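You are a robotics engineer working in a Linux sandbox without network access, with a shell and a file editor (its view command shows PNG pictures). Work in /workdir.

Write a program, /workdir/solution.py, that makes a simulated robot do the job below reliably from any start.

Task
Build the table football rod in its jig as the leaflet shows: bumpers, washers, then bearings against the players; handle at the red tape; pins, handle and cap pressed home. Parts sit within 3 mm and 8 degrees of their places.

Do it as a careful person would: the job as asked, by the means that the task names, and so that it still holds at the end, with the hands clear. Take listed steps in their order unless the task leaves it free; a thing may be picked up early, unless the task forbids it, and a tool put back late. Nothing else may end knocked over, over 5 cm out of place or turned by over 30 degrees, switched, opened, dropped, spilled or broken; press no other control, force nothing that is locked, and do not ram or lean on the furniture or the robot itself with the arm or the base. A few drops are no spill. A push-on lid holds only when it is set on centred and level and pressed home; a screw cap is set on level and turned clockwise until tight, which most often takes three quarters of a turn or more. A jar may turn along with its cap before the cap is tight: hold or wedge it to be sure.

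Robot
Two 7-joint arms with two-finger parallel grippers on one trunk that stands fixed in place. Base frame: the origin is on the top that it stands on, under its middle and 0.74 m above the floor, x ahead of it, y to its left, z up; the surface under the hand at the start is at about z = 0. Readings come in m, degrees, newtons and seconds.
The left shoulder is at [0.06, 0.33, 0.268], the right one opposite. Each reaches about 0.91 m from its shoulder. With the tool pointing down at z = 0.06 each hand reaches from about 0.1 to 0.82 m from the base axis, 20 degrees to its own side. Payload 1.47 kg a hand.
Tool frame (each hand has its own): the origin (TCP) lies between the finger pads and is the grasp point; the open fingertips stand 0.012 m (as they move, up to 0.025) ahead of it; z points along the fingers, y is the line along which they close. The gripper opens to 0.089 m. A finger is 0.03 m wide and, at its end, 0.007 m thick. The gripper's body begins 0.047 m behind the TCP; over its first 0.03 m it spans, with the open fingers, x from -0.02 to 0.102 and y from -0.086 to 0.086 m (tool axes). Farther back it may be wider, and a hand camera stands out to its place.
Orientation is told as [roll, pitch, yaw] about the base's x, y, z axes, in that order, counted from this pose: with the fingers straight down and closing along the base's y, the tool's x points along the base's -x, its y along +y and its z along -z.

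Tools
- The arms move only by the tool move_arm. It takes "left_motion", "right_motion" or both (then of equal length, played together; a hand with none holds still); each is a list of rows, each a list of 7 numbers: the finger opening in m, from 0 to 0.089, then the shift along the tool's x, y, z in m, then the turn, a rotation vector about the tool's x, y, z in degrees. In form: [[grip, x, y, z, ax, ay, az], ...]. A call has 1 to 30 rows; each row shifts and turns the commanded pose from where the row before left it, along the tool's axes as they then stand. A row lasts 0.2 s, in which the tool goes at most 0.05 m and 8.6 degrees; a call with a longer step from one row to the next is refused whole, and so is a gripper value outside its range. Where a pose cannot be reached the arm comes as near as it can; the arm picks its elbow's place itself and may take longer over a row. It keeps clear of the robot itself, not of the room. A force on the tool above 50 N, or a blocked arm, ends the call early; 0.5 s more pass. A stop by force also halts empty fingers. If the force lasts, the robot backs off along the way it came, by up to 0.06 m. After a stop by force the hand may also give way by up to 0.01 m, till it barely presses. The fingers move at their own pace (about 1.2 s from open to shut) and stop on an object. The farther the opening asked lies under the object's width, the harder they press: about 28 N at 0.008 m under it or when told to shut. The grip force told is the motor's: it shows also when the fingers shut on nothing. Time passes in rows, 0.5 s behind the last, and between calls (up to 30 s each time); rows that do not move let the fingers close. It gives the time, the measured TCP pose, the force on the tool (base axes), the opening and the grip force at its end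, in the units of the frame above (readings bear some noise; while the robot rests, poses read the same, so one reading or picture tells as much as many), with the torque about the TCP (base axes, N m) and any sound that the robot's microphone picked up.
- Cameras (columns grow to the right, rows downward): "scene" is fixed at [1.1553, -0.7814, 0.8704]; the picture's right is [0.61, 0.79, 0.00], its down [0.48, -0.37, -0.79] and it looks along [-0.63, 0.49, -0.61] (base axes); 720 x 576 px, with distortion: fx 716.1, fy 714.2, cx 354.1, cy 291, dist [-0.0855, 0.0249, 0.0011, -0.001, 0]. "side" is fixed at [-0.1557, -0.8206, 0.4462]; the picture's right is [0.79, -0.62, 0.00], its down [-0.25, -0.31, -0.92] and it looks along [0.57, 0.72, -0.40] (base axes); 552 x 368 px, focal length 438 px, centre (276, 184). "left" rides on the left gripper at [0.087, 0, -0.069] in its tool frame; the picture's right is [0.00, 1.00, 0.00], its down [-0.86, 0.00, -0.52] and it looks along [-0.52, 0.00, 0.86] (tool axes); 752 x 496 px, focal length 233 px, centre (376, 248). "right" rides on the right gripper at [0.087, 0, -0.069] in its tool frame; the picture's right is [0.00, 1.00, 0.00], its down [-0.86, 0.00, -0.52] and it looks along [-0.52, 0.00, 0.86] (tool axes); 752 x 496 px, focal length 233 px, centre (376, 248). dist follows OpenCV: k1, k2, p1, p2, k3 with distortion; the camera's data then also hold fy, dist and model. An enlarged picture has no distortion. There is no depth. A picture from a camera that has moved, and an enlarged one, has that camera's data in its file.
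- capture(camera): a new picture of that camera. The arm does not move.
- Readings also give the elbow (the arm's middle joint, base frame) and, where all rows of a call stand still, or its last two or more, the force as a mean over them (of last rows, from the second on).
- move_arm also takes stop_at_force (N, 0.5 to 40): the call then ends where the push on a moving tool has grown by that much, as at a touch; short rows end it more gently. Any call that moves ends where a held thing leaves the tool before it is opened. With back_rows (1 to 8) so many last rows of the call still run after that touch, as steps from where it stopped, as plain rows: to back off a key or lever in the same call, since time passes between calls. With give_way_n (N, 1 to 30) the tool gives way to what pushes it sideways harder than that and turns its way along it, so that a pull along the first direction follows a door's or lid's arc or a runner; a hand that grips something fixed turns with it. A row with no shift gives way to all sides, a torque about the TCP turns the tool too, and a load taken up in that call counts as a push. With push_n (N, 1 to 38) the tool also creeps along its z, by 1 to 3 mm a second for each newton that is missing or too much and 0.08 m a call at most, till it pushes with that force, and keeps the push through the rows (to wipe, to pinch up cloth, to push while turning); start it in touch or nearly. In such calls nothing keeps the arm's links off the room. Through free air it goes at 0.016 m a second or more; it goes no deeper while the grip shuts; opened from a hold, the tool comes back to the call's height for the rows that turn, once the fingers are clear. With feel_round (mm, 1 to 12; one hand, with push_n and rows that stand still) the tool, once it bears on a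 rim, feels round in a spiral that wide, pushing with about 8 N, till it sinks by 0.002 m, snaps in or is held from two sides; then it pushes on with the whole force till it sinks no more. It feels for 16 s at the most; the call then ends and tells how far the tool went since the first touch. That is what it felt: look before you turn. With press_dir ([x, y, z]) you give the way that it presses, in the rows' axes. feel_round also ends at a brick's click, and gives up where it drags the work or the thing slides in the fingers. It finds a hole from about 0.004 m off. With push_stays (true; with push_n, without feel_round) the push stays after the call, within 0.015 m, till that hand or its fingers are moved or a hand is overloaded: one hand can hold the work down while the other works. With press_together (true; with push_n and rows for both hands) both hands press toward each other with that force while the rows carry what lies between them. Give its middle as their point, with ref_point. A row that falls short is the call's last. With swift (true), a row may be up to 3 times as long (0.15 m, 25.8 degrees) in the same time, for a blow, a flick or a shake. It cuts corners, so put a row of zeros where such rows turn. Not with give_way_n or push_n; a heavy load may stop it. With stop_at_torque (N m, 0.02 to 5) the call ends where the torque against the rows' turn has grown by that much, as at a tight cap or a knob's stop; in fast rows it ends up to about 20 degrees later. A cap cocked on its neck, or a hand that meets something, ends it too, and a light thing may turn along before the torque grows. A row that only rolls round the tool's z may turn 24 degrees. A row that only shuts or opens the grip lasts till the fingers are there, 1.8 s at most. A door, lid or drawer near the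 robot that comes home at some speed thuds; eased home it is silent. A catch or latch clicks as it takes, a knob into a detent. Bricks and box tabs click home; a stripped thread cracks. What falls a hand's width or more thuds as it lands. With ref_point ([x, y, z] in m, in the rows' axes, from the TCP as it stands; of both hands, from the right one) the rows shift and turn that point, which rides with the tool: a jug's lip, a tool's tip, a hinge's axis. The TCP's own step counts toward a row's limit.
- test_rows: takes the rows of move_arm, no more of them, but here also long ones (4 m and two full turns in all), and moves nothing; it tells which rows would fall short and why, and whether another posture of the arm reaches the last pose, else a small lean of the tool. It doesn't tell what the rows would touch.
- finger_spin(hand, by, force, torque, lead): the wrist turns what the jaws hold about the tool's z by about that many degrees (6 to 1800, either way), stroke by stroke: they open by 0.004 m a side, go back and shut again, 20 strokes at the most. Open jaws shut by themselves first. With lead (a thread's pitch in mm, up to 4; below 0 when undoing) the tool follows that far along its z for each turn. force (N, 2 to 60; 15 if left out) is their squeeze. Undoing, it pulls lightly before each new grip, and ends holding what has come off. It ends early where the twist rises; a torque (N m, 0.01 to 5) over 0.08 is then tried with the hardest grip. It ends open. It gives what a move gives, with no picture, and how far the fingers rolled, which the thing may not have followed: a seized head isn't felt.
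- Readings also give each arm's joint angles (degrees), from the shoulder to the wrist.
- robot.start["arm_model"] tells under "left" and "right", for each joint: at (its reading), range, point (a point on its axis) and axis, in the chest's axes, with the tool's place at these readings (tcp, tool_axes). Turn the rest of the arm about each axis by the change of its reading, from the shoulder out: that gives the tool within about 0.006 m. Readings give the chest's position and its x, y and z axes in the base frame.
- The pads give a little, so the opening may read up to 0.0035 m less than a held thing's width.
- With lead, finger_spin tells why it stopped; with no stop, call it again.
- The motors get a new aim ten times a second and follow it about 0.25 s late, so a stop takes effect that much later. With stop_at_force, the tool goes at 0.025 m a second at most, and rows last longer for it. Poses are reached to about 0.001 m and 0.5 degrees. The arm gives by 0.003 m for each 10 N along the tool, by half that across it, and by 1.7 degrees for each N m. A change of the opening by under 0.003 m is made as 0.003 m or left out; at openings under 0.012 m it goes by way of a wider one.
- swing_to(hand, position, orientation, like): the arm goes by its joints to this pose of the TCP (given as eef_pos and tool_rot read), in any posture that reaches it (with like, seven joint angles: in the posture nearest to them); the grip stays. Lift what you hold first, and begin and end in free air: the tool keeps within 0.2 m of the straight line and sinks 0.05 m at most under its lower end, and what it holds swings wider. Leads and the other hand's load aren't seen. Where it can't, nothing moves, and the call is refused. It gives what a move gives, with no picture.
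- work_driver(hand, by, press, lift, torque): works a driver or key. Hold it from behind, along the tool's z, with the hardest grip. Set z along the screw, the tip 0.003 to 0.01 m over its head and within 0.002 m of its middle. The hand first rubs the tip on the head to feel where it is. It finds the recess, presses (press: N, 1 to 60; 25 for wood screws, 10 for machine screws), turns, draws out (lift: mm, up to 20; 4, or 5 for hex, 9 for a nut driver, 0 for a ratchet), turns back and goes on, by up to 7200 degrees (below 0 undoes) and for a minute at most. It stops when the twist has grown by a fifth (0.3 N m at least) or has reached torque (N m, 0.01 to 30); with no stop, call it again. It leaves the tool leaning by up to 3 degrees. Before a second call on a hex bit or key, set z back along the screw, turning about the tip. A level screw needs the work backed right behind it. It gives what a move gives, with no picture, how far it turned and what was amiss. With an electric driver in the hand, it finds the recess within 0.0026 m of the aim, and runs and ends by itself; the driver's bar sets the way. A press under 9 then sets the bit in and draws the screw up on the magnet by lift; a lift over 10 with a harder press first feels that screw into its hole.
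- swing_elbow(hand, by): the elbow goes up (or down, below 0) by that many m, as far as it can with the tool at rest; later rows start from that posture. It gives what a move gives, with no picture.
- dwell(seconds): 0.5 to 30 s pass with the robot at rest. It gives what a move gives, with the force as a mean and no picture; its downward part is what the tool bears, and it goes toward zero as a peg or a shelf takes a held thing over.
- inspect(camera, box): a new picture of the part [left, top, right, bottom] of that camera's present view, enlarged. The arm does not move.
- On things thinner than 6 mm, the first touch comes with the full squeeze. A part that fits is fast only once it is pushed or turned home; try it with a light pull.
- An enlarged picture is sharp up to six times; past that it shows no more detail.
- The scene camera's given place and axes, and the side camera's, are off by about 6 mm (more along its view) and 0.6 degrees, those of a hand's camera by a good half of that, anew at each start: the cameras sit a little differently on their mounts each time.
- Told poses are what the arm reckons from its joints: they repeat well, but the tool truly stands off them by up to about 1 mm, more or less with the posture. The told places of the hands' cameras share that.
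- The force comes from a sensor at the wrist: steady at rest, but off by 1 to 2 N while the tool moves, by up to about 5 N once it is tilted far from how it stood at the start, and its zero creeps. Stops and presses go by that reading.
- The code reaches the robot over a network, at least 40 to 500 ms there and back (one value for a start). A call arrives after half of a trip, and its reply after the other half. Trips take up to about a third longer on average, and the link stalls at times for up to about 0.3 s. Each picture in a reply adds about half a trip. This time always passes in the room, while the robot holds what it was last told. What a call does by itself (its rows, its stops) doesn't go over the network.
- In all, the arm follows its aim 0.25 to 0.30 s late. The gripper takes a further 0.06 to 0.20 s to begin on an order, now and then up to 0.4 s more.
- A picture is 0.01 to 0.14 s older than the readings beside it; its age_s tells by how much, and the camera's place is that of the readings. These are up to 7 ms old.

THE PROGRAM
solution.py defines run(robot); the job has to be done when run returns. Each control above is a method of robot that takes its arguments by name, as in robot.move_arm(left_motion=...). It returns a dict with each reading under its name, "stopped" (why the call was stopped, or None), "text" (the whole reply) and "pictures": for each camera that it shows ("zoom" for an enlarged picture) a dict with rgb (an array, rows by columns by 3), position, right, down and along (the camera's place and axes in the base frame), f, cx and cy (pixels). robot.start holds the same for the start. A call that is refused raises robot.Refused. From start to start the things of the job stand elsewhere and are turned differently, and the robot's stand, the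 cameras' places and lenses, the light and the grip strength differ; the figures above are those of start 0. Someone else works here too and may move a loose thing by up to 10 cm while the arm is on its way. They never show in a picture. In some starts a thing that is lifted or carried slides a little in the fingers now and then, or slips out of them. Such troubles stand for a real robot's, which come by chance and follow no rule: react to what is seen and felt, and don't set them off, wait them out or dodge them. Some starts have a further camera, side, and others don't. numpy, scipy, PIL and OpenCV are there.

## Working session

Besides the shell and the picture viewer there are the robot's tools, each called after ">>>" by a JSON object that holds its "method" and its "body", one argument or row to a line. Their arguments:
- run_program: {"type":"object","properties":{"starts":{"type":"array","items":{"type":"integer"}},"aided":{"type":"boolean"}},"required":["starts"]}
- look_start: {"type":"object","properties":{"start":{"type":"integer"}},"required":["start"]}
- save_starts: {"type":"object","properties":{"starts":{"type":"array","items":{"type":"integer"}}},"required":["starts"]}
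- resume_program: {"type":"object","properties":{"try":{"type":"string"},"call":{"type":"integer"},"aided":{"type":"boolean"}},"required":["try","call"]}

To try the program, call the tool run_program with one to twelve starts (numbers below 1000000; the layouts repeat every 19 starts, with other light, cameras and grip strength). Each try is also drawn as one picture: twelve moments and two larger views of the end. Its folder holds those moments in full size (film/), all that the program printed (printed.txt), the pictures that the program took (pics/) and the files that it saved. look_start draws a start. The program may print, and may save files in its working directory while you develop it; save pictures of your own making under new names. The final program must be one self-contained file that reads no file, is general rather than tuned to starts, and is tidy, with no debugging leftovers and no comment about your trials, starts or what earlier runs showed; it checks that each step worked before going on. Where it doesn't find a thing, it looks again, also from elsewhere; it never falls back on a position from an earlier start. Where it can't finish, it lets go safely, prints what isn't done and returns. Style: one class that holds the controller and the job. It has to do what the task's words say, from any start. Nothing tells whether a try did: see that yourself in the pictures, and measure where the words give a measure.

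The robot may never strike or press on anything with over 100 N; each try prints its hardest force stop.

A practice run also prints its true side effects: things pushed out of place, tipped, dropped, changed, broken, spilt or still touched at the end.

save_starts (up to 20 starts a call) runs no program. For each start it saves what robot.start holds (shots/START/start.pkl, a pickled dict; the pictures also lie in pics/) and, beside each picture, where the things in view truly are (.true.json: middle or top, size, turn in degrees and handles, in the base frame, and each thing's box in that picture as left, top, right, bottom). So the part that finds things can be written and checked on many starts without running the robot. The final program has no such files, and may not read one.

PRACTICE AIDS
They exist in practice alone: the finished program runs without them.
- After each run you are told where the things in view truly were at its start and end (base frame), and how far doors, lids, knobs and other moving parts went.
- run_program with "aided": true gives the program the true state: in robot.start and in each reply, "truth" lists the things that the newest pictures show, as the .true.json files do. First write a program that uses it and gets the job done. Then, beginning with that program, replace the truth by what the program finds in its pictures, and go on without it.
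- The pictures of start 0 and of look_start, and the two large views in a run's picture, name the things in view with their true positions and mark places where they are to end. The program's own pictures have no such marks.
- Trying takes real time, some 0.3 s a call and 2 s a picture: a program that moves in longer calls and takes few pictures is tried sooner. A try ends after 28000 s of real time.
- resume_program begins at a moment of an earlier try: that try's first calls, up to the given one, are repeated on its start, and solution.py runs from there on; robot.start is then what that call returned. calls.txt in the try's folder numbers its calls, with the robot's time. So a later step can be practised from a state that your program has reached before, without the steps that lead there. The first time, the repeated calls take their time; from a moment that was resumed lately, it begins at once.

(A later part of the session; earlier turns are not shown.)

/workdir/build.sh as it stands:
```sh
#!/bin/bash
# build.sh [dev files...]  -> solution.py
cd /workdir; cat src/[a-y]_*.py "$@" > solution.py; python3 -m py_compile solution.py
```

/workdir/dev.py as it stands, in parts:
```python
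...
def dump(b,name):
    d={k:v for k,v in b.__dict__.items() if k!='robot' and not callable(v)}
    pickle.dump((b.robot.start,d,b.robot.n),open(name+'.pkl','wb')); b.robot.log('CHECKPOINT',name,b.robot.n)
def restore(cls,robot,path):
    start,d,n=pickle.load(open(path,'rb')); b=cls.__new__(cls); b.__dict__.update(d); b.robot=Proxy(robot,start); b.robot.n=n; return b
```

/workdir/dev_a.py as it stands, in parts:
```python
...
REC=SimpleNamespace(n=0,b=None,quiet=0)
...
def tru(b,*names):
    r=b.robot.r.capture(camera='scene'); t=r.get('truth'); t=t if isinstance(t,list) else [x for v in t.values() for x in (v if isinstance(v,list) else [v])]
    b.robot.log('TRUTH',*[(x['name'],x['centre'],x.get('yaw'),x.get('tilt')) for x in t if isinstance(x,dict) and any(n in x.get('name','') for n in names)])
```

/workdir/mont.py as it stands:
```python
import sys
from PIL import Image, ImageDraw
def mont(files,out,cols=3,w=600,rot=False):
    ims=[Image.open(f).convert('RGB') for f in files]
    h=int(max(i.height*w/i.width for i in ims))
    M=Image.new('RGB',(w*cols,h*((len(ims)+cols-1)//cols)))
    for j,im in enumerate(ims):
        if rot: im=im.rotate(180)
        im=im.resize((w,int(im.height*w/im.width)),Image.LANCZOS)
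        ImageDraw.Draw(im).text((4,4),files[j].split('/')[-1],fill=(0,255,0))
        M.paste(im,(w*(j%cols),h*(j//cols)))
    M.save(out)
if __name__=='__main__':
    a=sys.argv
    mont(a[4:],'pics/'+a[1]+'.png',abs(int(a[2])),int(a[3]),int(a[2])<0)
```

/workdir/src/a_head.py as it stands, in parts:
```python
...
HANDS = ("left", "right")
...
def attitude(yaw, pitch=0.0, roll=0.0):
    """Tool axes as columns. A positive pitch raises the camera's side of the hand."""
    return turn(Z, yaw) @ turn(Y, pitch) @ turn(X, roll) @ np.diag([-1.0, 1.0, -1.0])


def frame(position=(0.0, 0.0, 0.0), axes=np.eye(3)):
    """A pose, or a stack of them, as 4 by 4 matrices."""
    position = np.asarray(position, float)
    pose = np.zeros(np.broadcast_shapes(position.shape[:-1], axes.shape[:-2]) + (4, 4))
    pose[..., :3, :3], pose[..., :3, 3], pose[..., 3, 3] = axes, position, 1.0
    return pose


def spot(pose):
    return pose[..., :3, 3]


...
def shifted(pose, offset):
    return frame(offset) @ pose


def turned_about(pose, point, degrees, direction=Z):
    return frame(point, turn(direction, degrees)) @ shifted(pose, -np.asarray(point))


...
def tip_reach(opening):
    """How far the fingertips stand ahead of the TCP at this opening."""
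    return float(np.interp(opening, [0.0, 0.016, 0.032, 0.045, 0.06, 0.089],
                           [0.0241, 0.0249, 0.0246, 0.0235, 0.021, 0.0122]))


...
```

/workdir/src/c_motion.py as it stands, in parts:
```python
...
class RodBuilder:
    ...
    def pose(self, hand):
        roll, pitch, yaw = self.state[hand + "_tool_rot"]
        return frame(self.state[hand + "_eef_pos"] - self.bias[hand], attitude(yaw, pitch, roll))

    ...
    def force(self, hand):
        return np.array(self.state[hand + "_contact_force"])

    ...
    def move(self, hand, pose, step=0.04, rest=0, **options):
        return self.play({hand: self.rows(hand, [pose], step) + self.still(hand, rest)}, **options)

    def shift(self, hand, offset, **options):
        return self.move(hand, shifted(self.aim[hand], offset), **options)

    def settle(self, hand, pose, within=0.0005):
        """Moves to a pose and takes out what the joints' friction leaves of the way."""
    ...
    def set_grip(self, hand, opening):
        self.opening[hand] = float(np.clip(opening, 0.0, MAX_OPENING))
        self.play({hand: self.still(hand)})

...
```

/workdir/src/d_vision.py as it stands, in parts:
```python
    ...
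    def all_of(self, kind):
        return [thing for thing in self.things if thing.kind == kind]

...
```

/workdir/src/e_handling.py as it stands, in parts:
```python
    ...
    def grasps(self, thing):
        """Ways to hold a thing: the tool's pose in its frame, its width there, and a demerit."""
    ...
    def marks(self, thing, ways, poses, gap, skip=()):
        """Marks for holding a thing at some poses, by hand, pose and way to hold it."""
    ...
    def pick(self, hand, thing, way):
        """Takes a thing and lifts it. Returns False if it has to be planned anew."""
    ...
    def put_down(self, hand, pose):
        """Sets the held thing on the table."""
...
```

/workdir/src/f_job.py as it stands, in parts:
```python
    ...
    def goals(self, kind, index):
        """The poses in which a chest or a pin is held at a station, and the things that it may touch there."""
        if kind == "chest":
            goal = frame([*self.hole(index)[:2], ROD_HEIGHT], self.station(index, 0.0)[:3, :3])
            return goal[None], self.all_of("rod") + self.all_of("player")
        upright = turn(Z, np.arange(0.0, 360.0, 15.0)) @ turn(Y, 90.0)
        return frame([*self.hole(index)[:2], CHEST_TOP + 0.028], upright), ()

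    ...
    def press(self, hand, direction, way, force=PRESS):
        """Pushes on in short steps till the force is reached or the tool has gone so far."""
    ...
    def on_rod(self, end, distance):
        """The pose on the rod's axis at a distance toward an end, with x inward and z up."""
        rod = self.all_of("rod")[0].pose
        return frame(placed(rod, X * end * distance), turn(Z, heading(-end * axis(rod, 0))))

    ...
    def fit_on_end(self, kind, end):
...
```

View /workdir/pics/m1.png

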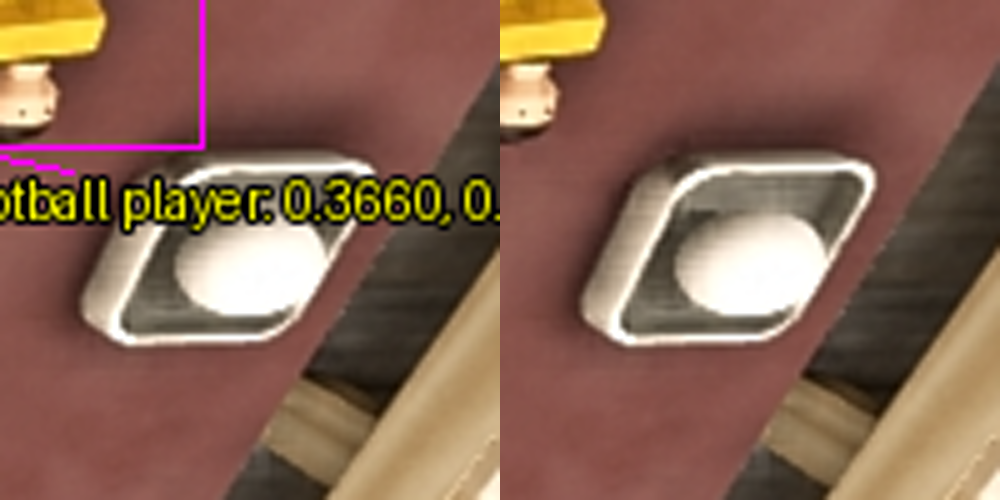

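View /workdir/pics/m.png

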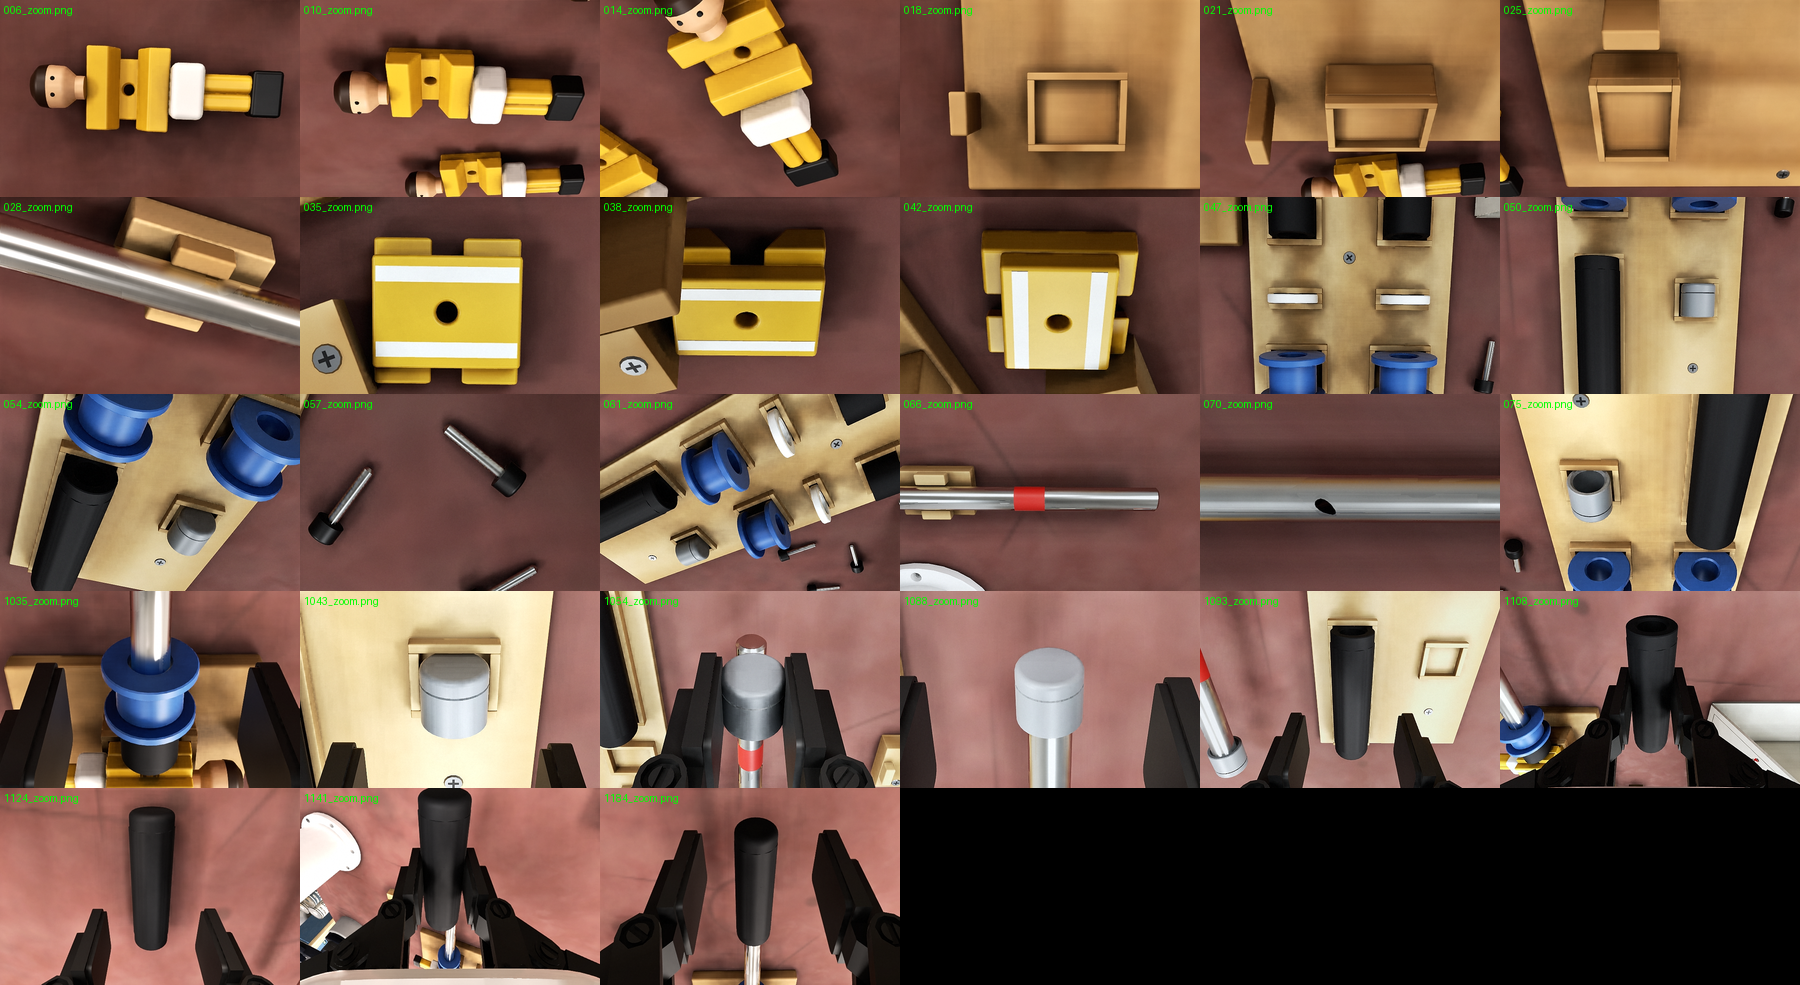

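```bash
cd /workdir && cat > dev_r.py <<'EOF'
def run(robot):
    b=restore(Dev,robot,glob.glob('/workdir/runs/044*/end.pkl')[0]); REC.b=b; b.state=robot.start; h='right'; b.robot.n=691
    b.aim={k:b.pose(k) for k in HANDS}; b.opening[h]=0.0; L=b.robot.log
    def at(tag): L('AT',tag,(spot(b.pose(h))*1e3).round(1),b.force(h),'HEARD' if 'heard' in b.state['text'] else '')
    b.shift(h,-Y*0.008); b.shift(h,Z*0.05); tru(b,'player rod')
    c=np.array([.3100,-.48,.0455]); up=frame(c+Z*(tip_reach(.03)-.008),attitude(-90.0))
    b.set_grip(h,0.044); b.move(h,shifted(up,Z*0.04)); b.settle(h,up); b.set_grip(h,0.0); at('gripped')
    for i in range(12):
        b.shift(h,-Y*0.0006,rest=1); at('pull')
        if b.force(h)[1]>4: break
    tru(b,'player rod')
    for i in range(45):
        b.shift(h,Y*0.0004,rest=1); at('push')
        if b.force(h)[1]<-16.5: break
    tru(b,'player rod')
    for i in range(30):
        b.shift(h,-Y*0.0006,rest=1); at('pull')
        if b.force(h)[1]>15: break
    tru(b,'player rod')
EOF
./build.sh dev.py dev_a.py dev_r.py
```

```text
(no output)
```

>>> {"method": "resume_program", "body": {
  "try": "044_start0",
  "call": 691,
  "aided": true
}}

```text
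start 0: the program ran to its end; ended at 1107 s after 90 calls; force stops 0; side effects: fooshandle is still touched; picture: runs/046_start0/film.png
truly, at the start (base frame, m): football player middle [0.297, 0.191, 0.013], turned -80.0 degrees; player chest middle [0.409, -0.06, 0.007], turned 160.0 degrees; football player middle [0.39, 0.269, 0.013], turned -92.0 degrees; player chest middle [0.125, 0.084, 0.007], turned 155.0 degrees; football player middle [0.366, 0.362, 0.013], turned -84.0 degrees; player chest middle [0.454, -0.184, 0.007], turned 79.0 degrees; player rod middle [0.188, -0.07, 0.022], turned 90.0 degrees; rod bumper middle [0.405, -0.27, 0.019], turned 90.0 degrees; rod bumper middle [0.473, -0.27, 0.019], turned 90.0 degrees; rod washer middle [0.405, -0.318, 0.021], turned 90.0 degrees; rod washer middle [0.473, -0.318, 0.021], turned 90.0 degrees; rod bearing middle [0.405, -0.366, 0.025], turned -126.0 degrees; rod bearing middle [0.473, -0.366, 0.025], turned -126.0 degrees; end cap middle [0.473, -0.439, 0.017], turned -90.0 degrees; push pin middle [0.572, -0.318, 0.004], turned 173.0 degrees; push pin middle [0.611, -0.364, 0.004], turned 61.0 degrees
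truly, at the end (base frame, m): football player middle [0.296, -0.071, 0.043], turned -90.0 degrees; player chest middle [0.31, -0.072, 0.054], turned -90.0 degrees; football player middle [0.296, -0.241, 0.043], turned -90.0 degrees; player chest middle [0.31, 0.098, 0.054], turned 90.0 degrees; football player middle [0.296, 0.099, 0.044], turned -90.0 degrees; player chest middle [0.309, -0.241, 0.053], turned -91.0 degrees; player rod middle [0.31, -0.072, 0.046], turned 9.0 degrees; rod bumper middle [0.405, -0.27, 0.019], turned 90.0 degrees; rod bumper middle [0.473, -0.27, 0.019], turned 90.0 degrees; rod washer middle [0.405, -0.318, 0.021], turned 90.0 degrees; rod washer middle [0.473, -0.318, 0.021], turned 90.0 degrees; rod bearing middle [0.405, -0.366, 0.025], turned -126.0 degrees; rod bearing middle [0.473, -0.366, 0.025], turned -126.0 degrees; end cap middle [0.311, 0.363, 0.048], turned 179.0 degrees; push pin middle [0.31, 0.099, 0.052], turned -59.0 degrees; push pin middle [0.31, -0.241, 0.05], turned -76.0 degrees
```

```bash
cd /workdir && grep -E "^(TRUTH|AT)" runs/046_start0/log.txt | cut -c1-100 | sed 's/AT //' | paste - - 
```

```text
TRUTH ('player rod', [0.31, -0.069, 0.045], 0.0, 90)	gripped [ 309.9 -480.3   62.5] [0.6 1.1 0.8] 
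pull [ 309.8 -480.3   62.5] [0.5 0.9 0.9] 	pull [ 310.2 -481.    62.3] [0.6 1.  0.6] 
pull [ 309.9 -481.6   62.5] [1.  0.6 0.6] 	pull [ 309.9 -482.4   62.5] [0.6 1.3 0.3] 
pull [ 309.8 -482.5   62.5] [0.5 0.8 0.4] 	pull [ 310.4 -483.2   62.2] [-0.4  1.2  0.6] 
pull [ 310.  -484.1   62.7] [0.5 1.  0.3] 	pull [ 310.  -485.    62.3] [0.4 1.6 0.6] 
pull [ 309.8 -485.    62.3] [0.5 1.1 0.7] 	pull [ 310.4 -485.5   62.3] [-0.7  1.5  1.1] 
pull [ 309.8 -486.6   62.3] [0.5 0.9 0.7] 	pull [ 309.7 -486.6   62.3] [0.6 0.7 0.9] 
TRUTH ('player rod', [0.31, -0.069, 0.045], 0.0, 90)	push [ 309.7 -486.6   62.3] [0.4 0.7 0.9] 
push [ 309.7 -486.6   62.3] [0.3 0.8 0.8] 	push [ 309.7 -486.6   62.3] [0.3 0.8 0.9] 
push [ 310.2 -485.7   62.5] [-0.4  0.3  1.2] 	push [ 310.2 -485.7   62.5] [-0.3  0.8  1.2] 
push [ 309.7 -485.    62.6] [0.4 0.4 0.7] 	push [ 310.2 -484.4   62.5] [-0.4  0.5  1.1] 
push [ 310.3 -484.4   62.5] [-0.2  0.9  0.9] 	push [ 309.7 -483.9   62.6] [0.4 0.3 0.6] 
push [ 310.2 -482.9   62.5] [-0.2  0.4  0.6] 	push [ 310.4 -482.9   62.6] [0.  0.9 0.4] 
push [ 310.4 -483.    62.6] [0.2 0.7 0.4] 	push [ 309.8 -482.5   62.6] [0.6 0.3 0.5] 
push [ 310.3 -481.6   62.3] [-0.3  0.8  0.5] 	push [ 310.4 -481.6   62.3] [-0.1  0.9  0.4] 
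push [ 310.2 -480.2   62.6] [0.8 0.3 0.3] 	push [ 310.1 -480.2   62.6] [0.7 0.5 0.4] 
push [ 310.1 -480.1   62.6] [0.6 0.4 0.4] 	push [ 310.1 -480.1   62.6] [0.7 0.5 0.4] 
push [ 310.  -479.5   62.7] [ 0.5 -1.9  0.3] 	push [ 310.  -479.5   62.7] [ 0.5 -1.8  0.2] 
push [ 310.  -479.5   62.7] [ 0.6 -1.9  0.2] 	push [ 310.1 -479.4   62.8] [ 0.2 -3.3  0.3] 
push [ 310.1 -479.4   62.8] [ 0.2 -3.3  0.3] 	push [ 310.5 -479.3   62.8] [-0.2 -6.8  0.2] 
push [ 310.8 -479.5   62.7] [ 0.  -6.9  0.1] 	push [ 310.9 -479.5   62.7] [ 0.2 -6.7  0.1] 
push [ 310.7 -479.2   63.4] [ 0.7 -8.9  0.5] 	push [ 310.7 -479.2   63.5] [ 0.6 -8.7  0.4] 
push [ 311.2 -479.1   63.6] [ -0.2 -11.1   0.3] 	push [ 311.3 -479.1   63.6] [  0.1 -11.1   0.4] 
push [ 311.3 -479.    63.9] [ -0.1 -13.2   0.5] 	push [ 311.4 -479.    64. ] [  0.  -13.1   0.5] 
push [ 311.4 -479.    64. ] [  0.  -13.    0.5] 	push [ 311.2 -478.    63.7] [ -1.1 -14.    0.3] HEARD
push [ 311.2 -478.    63.7] [ -1.  -13.8   0.4] 	push [ 311.2 -478.    63.7] [ -0.9 -13.8   0.4] 
push [ 311.4 -477.9   64.4] [ -1.  -16.7   0.6] 	TRUTH ('player rod', [0.31, -0.068, 0.046], -2.0, 90)
pull [ 311.4 -478.    64. ] [ -0.7 -12.9   0.6] 	pull [ 311.4 -478.1   63.8] [ -0.6 -13.    0.5] 
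pull [ 311.4 -478.1   63.8] [ -0.6 -13.1   0.5] 	pull [ 311.2 -478.    63.1] [-0.5 -8.8  0.9] 
pull [ 311.1 -478.    63.1] [-0.1 -8.7  0.7] 	pull [ 311.1 -478.1   63. ] [ 0.5 -4.7  0.7] 
pull [ 311.  -478.1   63. ] [ 0.5 -4.8  0.6] 	pull [ 311.  -478.1   63. ] [ 0.4 -4.9  0.6] 
pull [ 310.8 -478.2   62.8] [ 1.1 -1.3  2.6] 	pull [ 310.5 -478.4   62.6] [ 1.3 -1.6  2.7] 
pull [ 310.5 -478.4   62.2] [0.7 0.5 3. ] 	pull [ 309.8 -479.    62.8] [0.6 2.9 2. ] 
pull [ 309.9 -479.2   62.9] [0.6 2.6 1.7] 	pull [ 310.  -480.    62.5] [0.7 3.7 2.3] 
pull [ 310.  -480.1   62.5] [0.2 3.3 2.5] 	pull [ 310.4 -480.7   62.5] [1.1 4.8 1.8] 
pull [ 310.4 -480.9   62.5] [0.8 4.4 1.9] 	pull [ 310.3 -480.9   62.5] [1.2 6.  2. ] 
pull [ 309.6 -481.    62.3] [2.  8.8 2.1] 	pull [ 309.5 -481.1   62.1] [ 1.5 10.3  2.7] 
pull [ 309.5 -481.4   61.8] [ 0.9 11.7  2.9] 	pull [ 309.2 -481.5   61.8] [ 2.1 13.9  2.2] 
pull [ 309.  -481.5   61.8] [ 1.7 13.8  2.2] 	pull [ 308.9 -481.4   61.3] [ 1.2 15.3  2.8] 
TRUTH ('player rod', [0.31, -0.072, 0.046], 9.0, 90)	
```

```bash
cd /workdir && ls runs/03[0-9]_start0/k*.png runs/04*_start0/k*.png 2>/dev/null | grep -v scene | tr '\n' ' '; sed -n '/^def run(robot)/,$p' runs/038_start0/solution.py | cut -c1-220;  sed -n '/^def run(robot)/,$p' runs/031_start0/solution.py | cut -c1-220
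```

```text
runs/031_start0/k0.png runs/031_start0/k1.png runs/031_start0/k2.png runs/032_start0/k0.png runs/032_start0/k1.png runs/032_start0/k2.png runs/036_start0/k0.png def run(robot):
    b=raw(robot,'028','handle',1060); b.shift('left',Z*0.0)
    hd=RodBuilder.handiest
    def only(hand):
        def f(stages,opening,skip):
            b.park(OTHER[hand]); m=np.min([b.rate(hand,p,opening,skip) for p in stages],0); assert m.max()>0
            return hand,stages[0][m.argmax()]
        return f
    for hand,i in (('left',2),('right',2),('right',0)):
        b.handiest=only(hand); b.robot.log('TRY',hand,i,b.fit_pin(i))
    b.handiest=only('left'); cap=b.all_of('cap')[0]; cap.pose=b.on_rod(1,.44); b.push_home(cap,1)
def run(robot):
    b=raw(robot,'028','handle',1038); h='left'; b.opening[h]=0.0
    b.shift(h,Y*0.004); b.shift(h,Z*0.05); b.set_grip(h,0.04)
    lf=b.all_of('leaflet')[0].pose; p=placed(lf,[.022,-.135,.04])
    b.travel('right',b.viewpoint('right',p,0.2,180,50))
    for i,(d,s) in enumerate(((0,.17),(.05,.07),(-.05,.07))): cv2.imwrite(f'k{i}.png',b.snap('right',p+Y*d,s).rgb[::-1,::-1,::-1])
    c=np.array([.3102,.3635,.0455])
    up=frame(c+Z*(tip_reach(.022)-.007),attitude(90.0))
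    b.travel(h,shifted(up,Z*0.04)); b.settle(h,up); b.set_grip(h,0.0)
    for dx,dz in ((0,0),(0,1),(0,-1),(1,0),(-1,0)):
        b.settle(h,shifted(up,np.array([dx,4,dz])*MM)); b.shift(h,-Y*0.007,step=0.002); b.press(h,-Y,0.005,24.0); tru(b,'cap','player rod')
        b.move(h,shifted(b.pose(h),Y*0.002),step=0.005)
```

```bash
cd /workdir && python3 mont.py m 3 640 runs/031_start0/k[012].png runs/032_start0/k[012].png runs/036_start0/k0.png >/dev/null
```

```text
(no output)
```

View /workdir/pics/m.png

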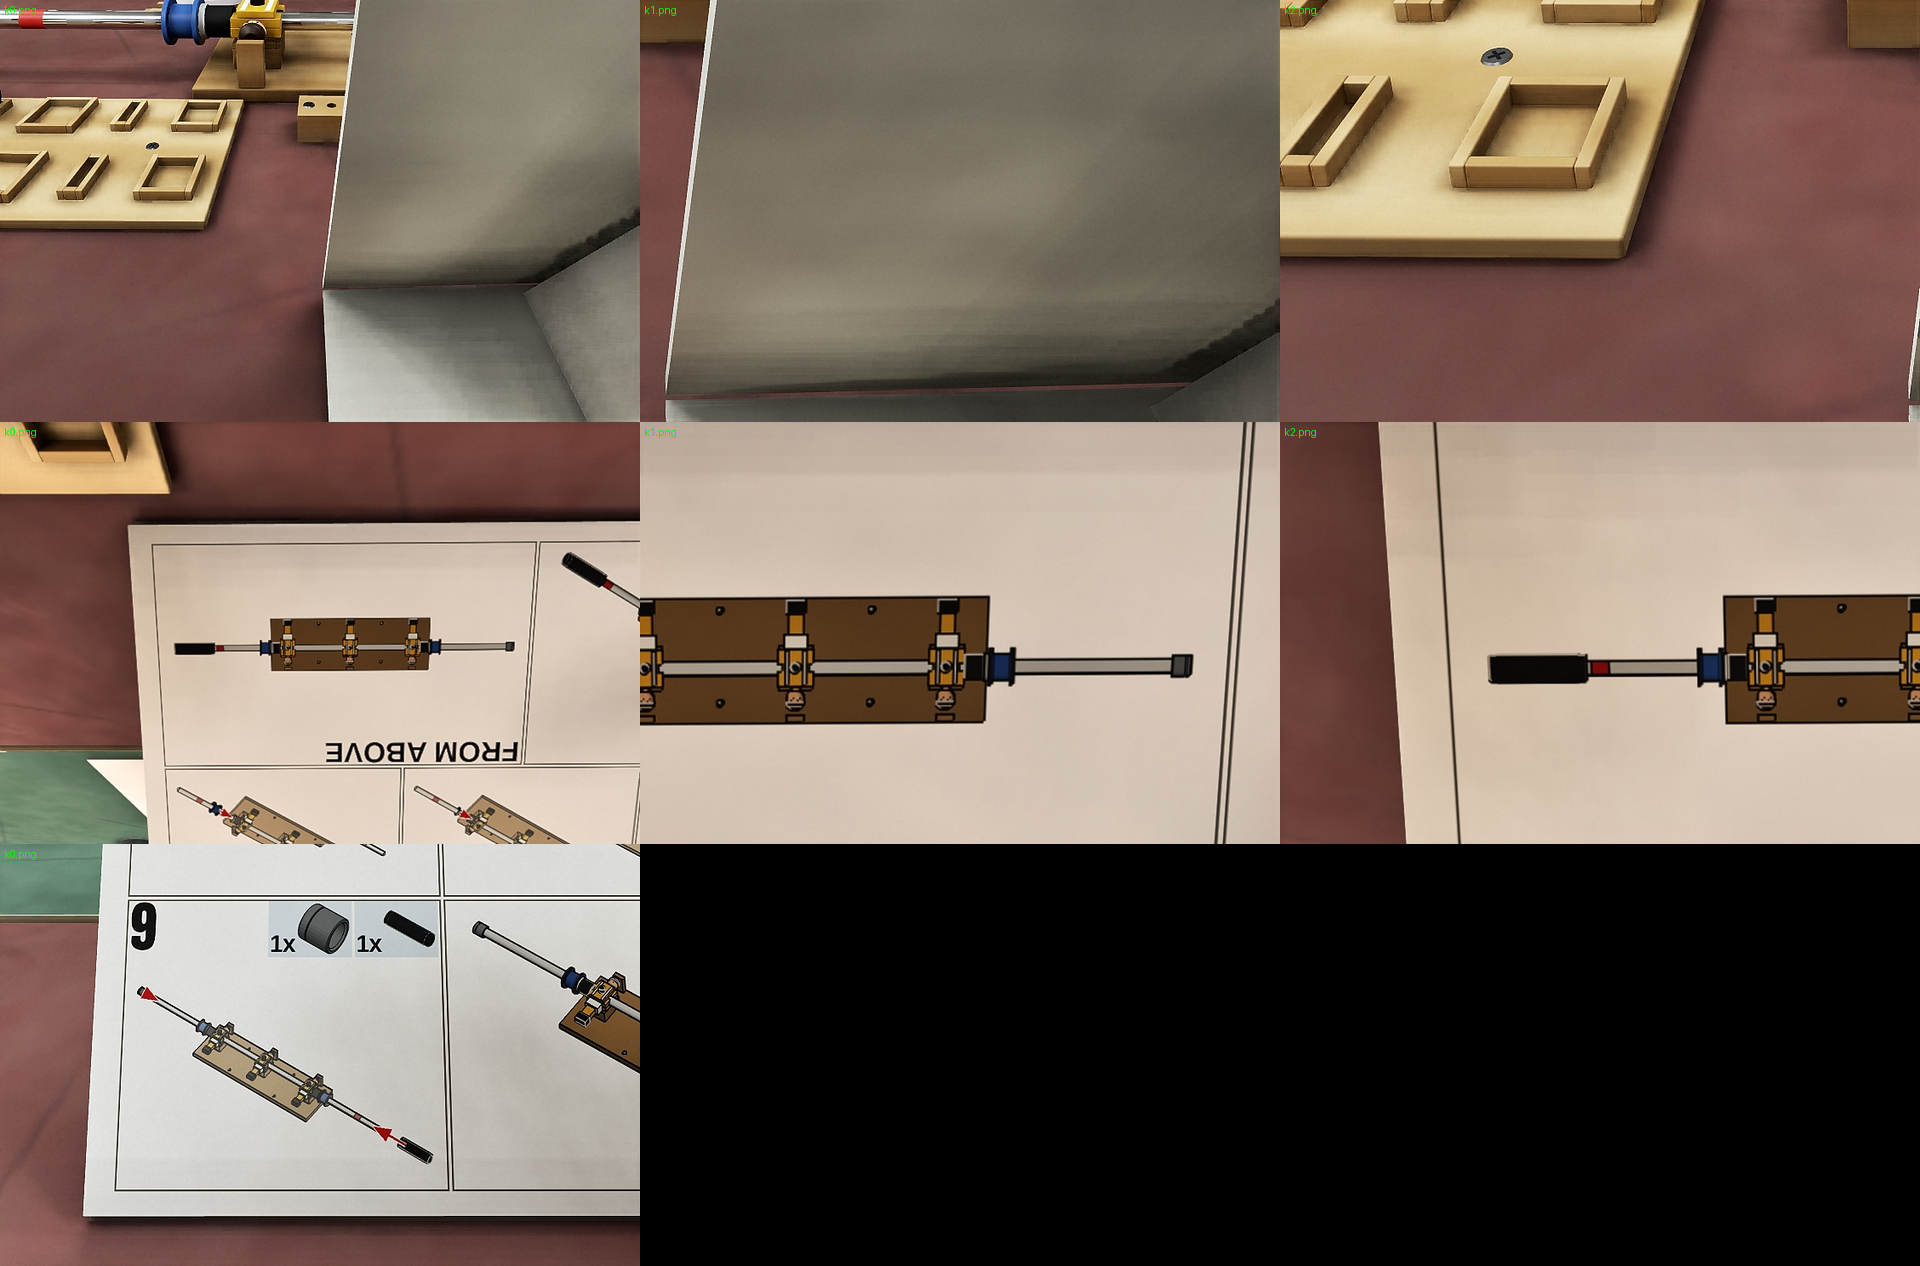

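```bash
cd /workdir && tail -1 runs/045_start0/calls.txt; cat > dev_r.py <<'EOF'
def run(robot):
    b=restore(Dev,robot,glob.glob('/workdir/runs/044*/end.pkl')[0]); REC.b=b; b.state=robot.start; h='left'
    b.aim={k:b.pose(k) for k in HANDS}; b.opening[h]=0.0
    play=b.play
    def p(*a,**k):
        r=play(*a,**k)
        if 'heard' in b.state['text']: raise SystemExit
        return r
    b.play=p; L=b.robot.log
    try:
        b.shift(h,Z*0.05); b.set_grip(h,0.036)
        c=np.array([.3102,.3635,.0453]); up=frame(c+Z*(tip_reach(.022)-.009),attitude(90.0)); total=0
        b.move(h,shifted(turned_about(up,c,-10,Y),Z*0.04))
        for stroke in range(9):
            b.settle(h,turned_about(up,c,-10,Y)); b.set_grip(h,0.0)
            for r in range(-10,39,8):
                b.settle(h,shifted(turned_about(up,c,r,Y),Y*0.004),0.0006); b.shift(h,-Y*0.008,step=0.001,stop_at_force=3.0); b.press(h,-Y,0.003,9.0)
                L('PASS',total+r+10,(spot(b.pose(h))*1e3).round(1),b.force(h)); b.move(h,shifted(b.pose(h),Y*0.0002))
            total+=48; tru(b,'cap','player rod'); b.set_grip(h,0.036)
    except SystemExit: L('HEARD')
EOF
./build.sh dev.py dev_a.py dev_r.py
```

```text
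969 1324.4 s move_arm
```

>>> {"method": "resume_program", "body": {
  "try": "045_start0",
  "call": 969,
  "aided": true
}}

```text
start 0: the program ran to its end; ended at 2029 s after 690 calls; force stops 0; side effects: none; picture: runs/047_start0/film.png
truly, at the start (base frame, m): football player middle [0.297, 0.191, 0.013], turned -80.0 degrees; player chest middle [0.409, -0.06, 0.007], turned 160.0 degrees; football player middle [0.39, 0.269, 0.013], turned -92.0 degrees; player chest middle [0.125, 0.084, 0.007], turned 155.0 degrees; football player middle [0.366, 0.362, 0.013], turned -84.0 degrees; player chest middle [0.454, -0.184, 0.007], turned 79.0 degrees; player rod middle [0.188, -0.07, 0.022], turned 90.0 degrees; rod bumper middle [0.405, -0.27, 0.019], turned 90.0 degrees; rod bumper middle [0.473, -0.27, 0.019], turned 90.0 degrees; rod washer middle [0.405, -0.318, 0.021], turned 90.0 degrees; rod washer middle [0.473, -0.318, 0.021], turned 90.0 degrees; rod bearing middle [0.405, -0.366, 0.025], turned -126.0 degrees; rod bearing middle [0.473, -0.366, 0.025], turned -126.0 degrees; end cap middle [0.473, -0.439, 0.017], turned -90.0 degrees; push pin middle [0.572, -0.318, 0.004], turned 173.0 degrees; push pin middle [0.611, -0.364, 0.004], turned 61.0 degrees
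truly, at the end (base frame, m): football player middle [0.296, -0.071, 0.043], turned -90.0 degrees; player chest middle [0.31, -0.071, 0.053], turned -89.0 degrees; football player middle [0.296, -0.241, 0.043], turned -90.0 degrees; player chest middle [0.309, 0.099, 0.053], turned 90.0 degrees; football player middle [0.296, 0.099, 0.043], turned -90.0 degrees; player chest middle [0.31, -0.24, 0.053], turned -90.0 degrees; player rod middle [0.31, -0.071, 0.045], turned -180.0 degrees; rod bumper middle [0.405, -0.27, 0.019], turned 90.0 degrees; rod bumper middle [0.473, -0.27, 0.019], turned 90.0 degrees; rod washer middle [0.405, -0.318, 0.021], turned 90.0 degrees; rod washer middle [0.473, -0.318, 0.021], turned 90.0 degrees; rod bearing middle [0.405, -0.366, 0.025], turned -126.0 degrees; rod bearing middle [0.473, -0.366, 0.025], turned -126.0 degrees; end cap middle [0.309, 0.363, 0.045], turned 1.0 degrees; push pin middle [0.31, 0.099, 0.051], turned -61.0 degrees; push pin middle [0.31, -0.241, 0.051], turned -77.0 degrees
```

```bash
cd /workdir && grep -E "^(PASS|HEARD)" runs/047_start0/log.txt | tr -d '[]' | awk '{printf "%s:%s/%s  ", $2,$4,$7; if(NR%7==0) print ""}'; grep TRUTH runs/047_start0/log.txt | cut -c50-
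```

```text
0:363.1/9.2  8:363.2/9.  16:363.2/10.7  24:363.3/10.1  32:363.1/9.1  40:363.5/8.9  48:363.6/10.3  
48:363.5/8.8  56:363.4/8.9  64:363.5/10.8  72:363.3/12.3  80:363.7/9.1  88:363.7/8.7  96:363.4/10.1  
96:362.8/8.7  104:362.9/8.4  112:362.8/8.7  120:363.3/2.4  128:362.9/11.2  136:363.1/10.3  144:362.8/9.7  
144:363.1/8.8  152:363./13.9  160:363.1/10.4  168:363.3/10.  176:363.1/9.1  184:363.1/10.5  192:363.3/9.5  
192:363.7/9.1  200:363.7/8.6  208:363.8/12.8  216:363.8/12.2  224:364./9.4  232:363.8/11.  240:363.8/10.1  
240:362.9/14.7  248:362.9/8.4  256:362.9/12.9  264:362.9/10.  272:363.2/9.4  280:363./10.8  288:363./10.  
288:363.6/8.6  296:363.4/11.7  304:363.5/13.4  312:363.6/12.  320:363.5/11.5  328:363.5/10.9  336:363.8/10.3  
336:363.3/8.7  344:363.3/13.5  352:363.4/10.9  360:363.2/12.4  368:363.3/11.7  376:363.2/10.8  384:363.4/10.6  
384:363.5/8.8  392:363.4/11.7  400:363.3/14.  408:363.3/12.7  416:363.5/11.6  424:363.6/11.  432:363.4/10.1  
0, 90) ('end cap', [0.309, 0.363, 0.045], 0.0, 90)
, 90) ('end cap', [0.311, 0.363, 0.046], 0.0, 90)
0, 90) ('end cap', [0.309, 0.363, 0.045], 0.0, 90)
0, 90) ('end cap', [0.309, 0.363, 0.046], 0.0, 90)
, 90) ('end cap', [0.309, 0.363, 0.045], 180.0, 90)
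0, 90) ('end cap', [0.309, 0.363, 0.045], 180.0, 90)
0, 90) ('end cap', [0.309, 0.363, 0.045], -180.0, 90)
0, 90) ('end cap', [0.309, 0.363, 0.045], -179.0, 90)
, 90) ('end cap', [0.309, 0.363, 0.046], -2.0, 90)
```

```bash
cd /workdir && python3 - <<'EOF'
import cv2,numpy as np,glob
def crop(f,cx,cy,h,g=1.0):
    im=cv2.imread(f); H,W=im.shape[:2]; x,y=int(cx*W),int(cy*H); r=int(h*W)
    c=im[max(0,y-r):y+r,max(0,x-r):x+r]; c=(255*(c/255.)**g).astype(np.uint8)
    return cv2.resize(c,(600,600),interpolation=cv2.INTER_CUBIC)
a=crop('runs/007_start0/pics/075_zoom.png',0.305,0.5,0.13,1.0)
b=crop('runs/035_start0/pics/1108_zoom.png',0.505,0.22,0.13,0.45)
c=crop('runs/007_start0/pics/054_zoom.png',0.29,0.42,0.15,0.45)
cv2.imwrite('pics/m1.png',np.hstack([a,b,c]))
EOF
```

```text
(no output)
```

View /workdir/pics/m1.png

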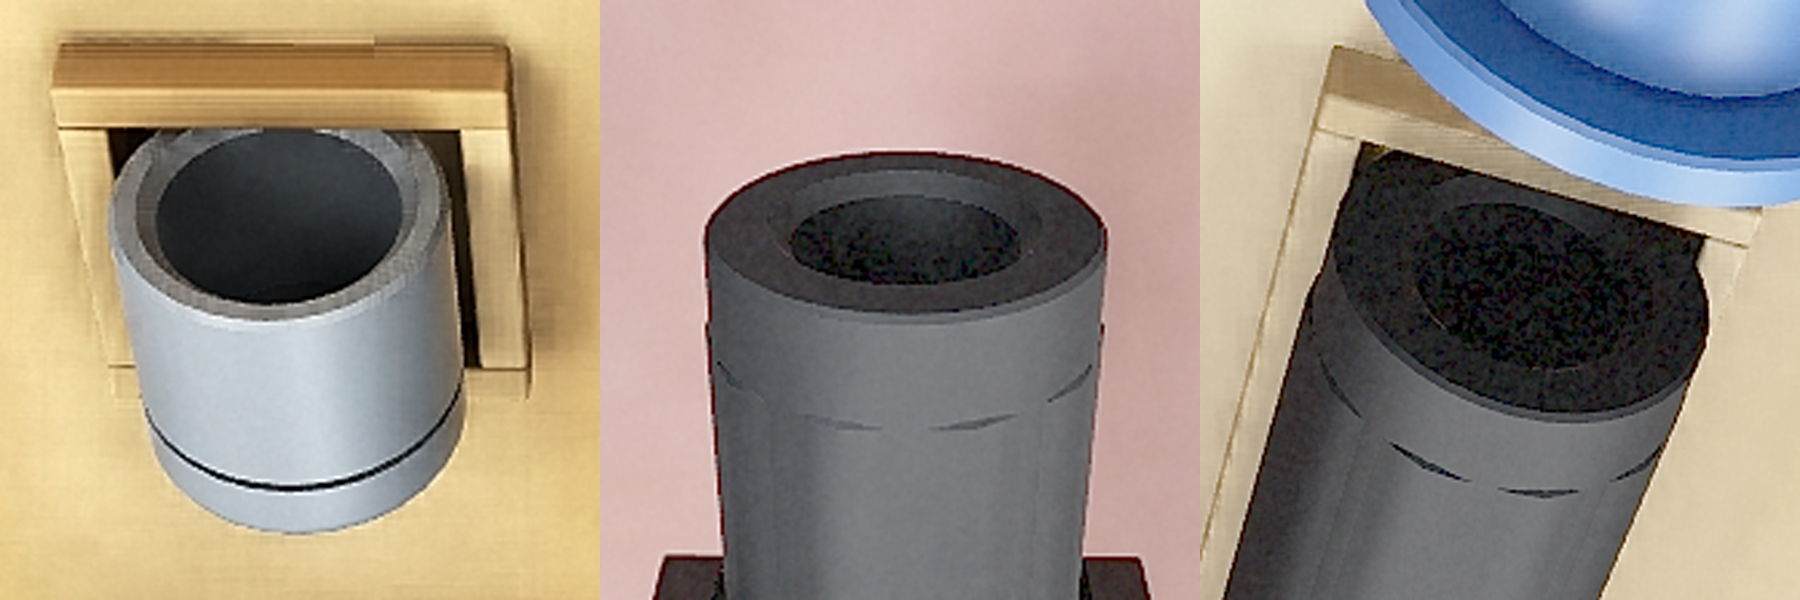

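```bash
cd /workdir && cat > dev_r.py <<'EOF'
def run(robot):
    b=restore(Dev,robot,glob.glob('/workdir/runs/025*/ck_bumper_at_the_handle_end.pkl')[0]); REC.b=b; L=b.robot.log
    def plan(thing,goals,skip=(),aside=False):
        ways=[w for w in b.grasps(thing)]; here=b.marks(thing,ways,[thing.pose],0.005); there=b.marks(thing,ways,goals,0.004,skip)
        both=np.minimum(here,there); row,goal,way=np.unravel_index(both.argmax(),both.shape); L('DIRECT',both.max(),row,goal,way)
        return SimpleNamespace(thing=thing,hand=HANDS[row],way=ways[way],goal=goals[goal],direct=True,mark=both.max())
    old=b.plan; b.plan=plan
    try: b.fit_on_end('cap',1)
    except Trouble as e: L('TROUBLE',e)
    tru(b,'cap','player rod'); b.plan=old
    t=b.all_of('handle')[0]; p=b.plan(t,b.on_rod(-1,.5)[None],aside=True)
    if b.pick(p.hand,t,p.way): b.put_down(p.hand,p.goal)
    b.fit_on_end('handle',-1); tru(b,'cap','player rod')
    dump(b,'end')
EOF
./build.sh dev.py dev_a.py dev_r.py
```

```text
(no output)
```

>>> {"method": "resume_program", "body": {
  "try": "025_start0",
  "call": 549,
  "aided": true
}}

```text
start 0: the program ran to its end; ended at 939 s after 83 calls; force stops 0; side effects: none; picture: runs/048_start0/film.png
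truly, at the start (base frame, m): football player middle [0.297, 0.191, 0.013], turned -80.0 degrees; player chest middle [0.409, -0.06, 0.007], turned 160.0 degrees; football player middle [0.39, 0.269, 0.013], turned -92.0 degrees; player chest middle [0.125, 0.084, 0.007], turned 155.0 degrees; football player middle [0.366, 0.362, 0.013], turned -84.0 degrees; player chest middle [0.454, -0.184, 0.007], turned 79.0 degrees; player rod middle [0.188, -0.07, 0.022], turned 90.0 degrees; rod bumper middle [0.405, -0.27, 0.019], turned 90.0 degrees; rod bumper middle [0.473, -0.27, 0.019], turned 90.0 degrees; rod washer middle [0.405, -0.318, 0.021], turned 90.0 degrees; rod washer middle [0.473, -0.318, 0.021], turned 90.0 degrees; rod bearing middle [0.405, -0.366, 0.025], turned -126.0 degrees; rod bearing middle [0.473, -0.366, 0.025], turned -126.0 degrees; end cap middle [0.473, -0.439, 0.017], turned -90.0 degrees; push pin middle [0.572, -0.318, 0.004], turned 173.0 degrees; push pin middle [0.611, -0.364, 0.004], turned 61.0 degrees
truly, at the end (base frame, m): football player middle [0.296, -0.069, 0.044], turned -90.0 degrees; player chest middle [0.309, -0.07, 0.055], turned -90.0 degrees; football player middle [0.296, -0.239, 0.044], turned -90.0 degrees; player chest middle [0.308, 0.1, 0.055], turned 90.0 degrees; football player middle [0.296, 0.1, 0.044], turned -90.0 degrees; player chest middle [0.309, -0.239, 0.055], turned -90.0 degrees; player rod middle [0.31, -0.069, 0.048], turned 0.0 degrees; rod bumper middle [0.405, -0.27, 0.019], turned 90.0 degrees; rod bumper middle [0.473, -0.27, 0.019], turned 90.0 degrees; rod washer middle [0.405, -0.318, 0.021], turned 90.0 degrees; rod washer middle [0.473, -0.318, 0.021], turned 90.0 degrees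; rod bearing middle [0.405, -0.366, 0.025], turned -126.0 degrees; rod bearing middle [0.473, -0.366, 0.025], turned -126.0 degrees; end cap middle [0.473, -0.439, 0.017], turned -90.0 degrees; push pin middle [0.309, 0.101, 0.053], turned -60.0 degrees; push pin middle [0.309, -0.239, 0.053], turned -76.0 degrees
```

```bash
cd /workdir && grep -E "heard|TRUTH|PLAN|DIRECT|TROUBLE|press|stop_at" runs/048_start0/log.txt | sed -e 's/play<//; s/move<//; s/shift<//; s/<logged//; s/<insist//g; s/, /,/g; s/stopped in row.*asked//' | cut -c1-150
```

```text
DIRECT -0.19814431161300472 1 0 6
TROUBLE a cap could not be taken
TRUTH ('player rod',[0.311,-0.069,0.046],0.0,90) ('end cap',[0.473,-0.439,0.017],-90.0,90)
  PLAN handle 1 right via [140.  80.  15.] 0.72 w30 dem0.00
560 844s pick {'stop_at_force': 6.0} R p[404.8,-464.9,56.5] r[-0.1,0.0,-90.1] F[0.4,0.7,0.5] w49.7/0   
562 847s pick {'stop_at_force': 5.0} R p[404.4,-465.1,38.5] r[-0.1,0.0,-90.1] F[0.2,0.8,0.2] w49.7/0   
577 869s feel_down<feel_down {'stop_at_force': 2.0} R p[140.4,81.3,33.2] r[-0.1,-1.3,-90.1] F[0.4,0.6,0.2] w28.1/16  STOP ; the commanded pose now lie
  PLAN handle 1 right direct 1.20 w30 dem0.00
586 878s pick<fetch {'stop_at_force': 6.0} R p[140.2,79.6,51.0] r[0.1,-0.2,-90.1] F[0.6,0.8,0.5] w49.7/0   
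588 881s pick<fetch {'stop_at_force': 5.0} R p[140.1,80.0,32.9] r[0.1,-0.1,-90.1] F[0.6,0.5,0.5] w49.7/0   
605 906s thread<fit_on_end {'stop_at_force': 6.0} R p[310.4,-551.9,64.5] r[-0.1,-1.3,-90.0] F[0.4,0.4,-0.4] w28.1/17   
606 910s thread<fit_on_end {'stop_at_force': 6.0} R p[310.7,-496.3,64.4] r[-0.1,-1.3,-90.0] F[0.5,0.4,-1.5] w28.1/16   
614 920s push_home<fit_on_end {'stop_at_force': 5.0} R p[310.6,-575.2,60.8] r[0.0,0.0,-89.9] F[0.4,0.9,0.4] w0.0/19   
617 926s push_home<fit_on_end {'stop_at_force': 5.0} R p[310.8,-565.5,61.8] r[0.1,-0.2,-90.0] F[-0.1,-0.5,0.2] w0.0/22  STOP ; the commanded pose now 
618 927s press<push_home  R p[311.2,-565.1,62.7] r[0.4,-0.6,-90.2] F[0.1,-8.4,0.2] w0.0/22   
619 928s press<push_home  R p[311.8,-564.7,63.6] r[0.4,-0.8,-90.1] F[-0.4,-13.8,-0.7] w0.0/22   
620 929s press<push_home  R p[312.1,-563.6,63.8] r[0.4,-0.9,-90.3] F[-1.4,-17.9,-0.4] w0.0/22   heard: snap
621 930s press<push_home  R p[311.9,-563.4,64.7] r[0.5,-1.1,-90.4] F[-1.6,-22.7,-1.1] w0.0/22   
622 931s press<push_home  R p[312.1,-563.3,65.0] r[0.6,-1.2,-90.5] F[-2.0,-25.8,-1.1] w0.0/22   
623 932s press<push_home  R p[312.3,-563.3,65.2] r[0.6,-1.2,-90.4] F[-1.8,-25.6,-1.0] w0.0/22   
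624 932s press<push_home  R p[312.3,-562.9,65.8] r[0.7,-1.3,-90.5] F[-1.9,-29.2,-1.4] w0.0/22   
625 933s press<push_home  R p[312.3,-562.9,66.1] r[0.8,-1.4,-90.5] F[-1.0,-30.4,-1.2] w0.0/23   
626 934s press<push_home  R p[312.5,-562.8,66.3] r[0.8,-1.4,-90.6] F[-2.0,-32.4,-1.4] w0.0/22   
TRUTH ('player rod',[0.31,-0.069,0.048],0.0,90) ('end cap',[0.473,-0.439,0.017],-90.0,90)
```

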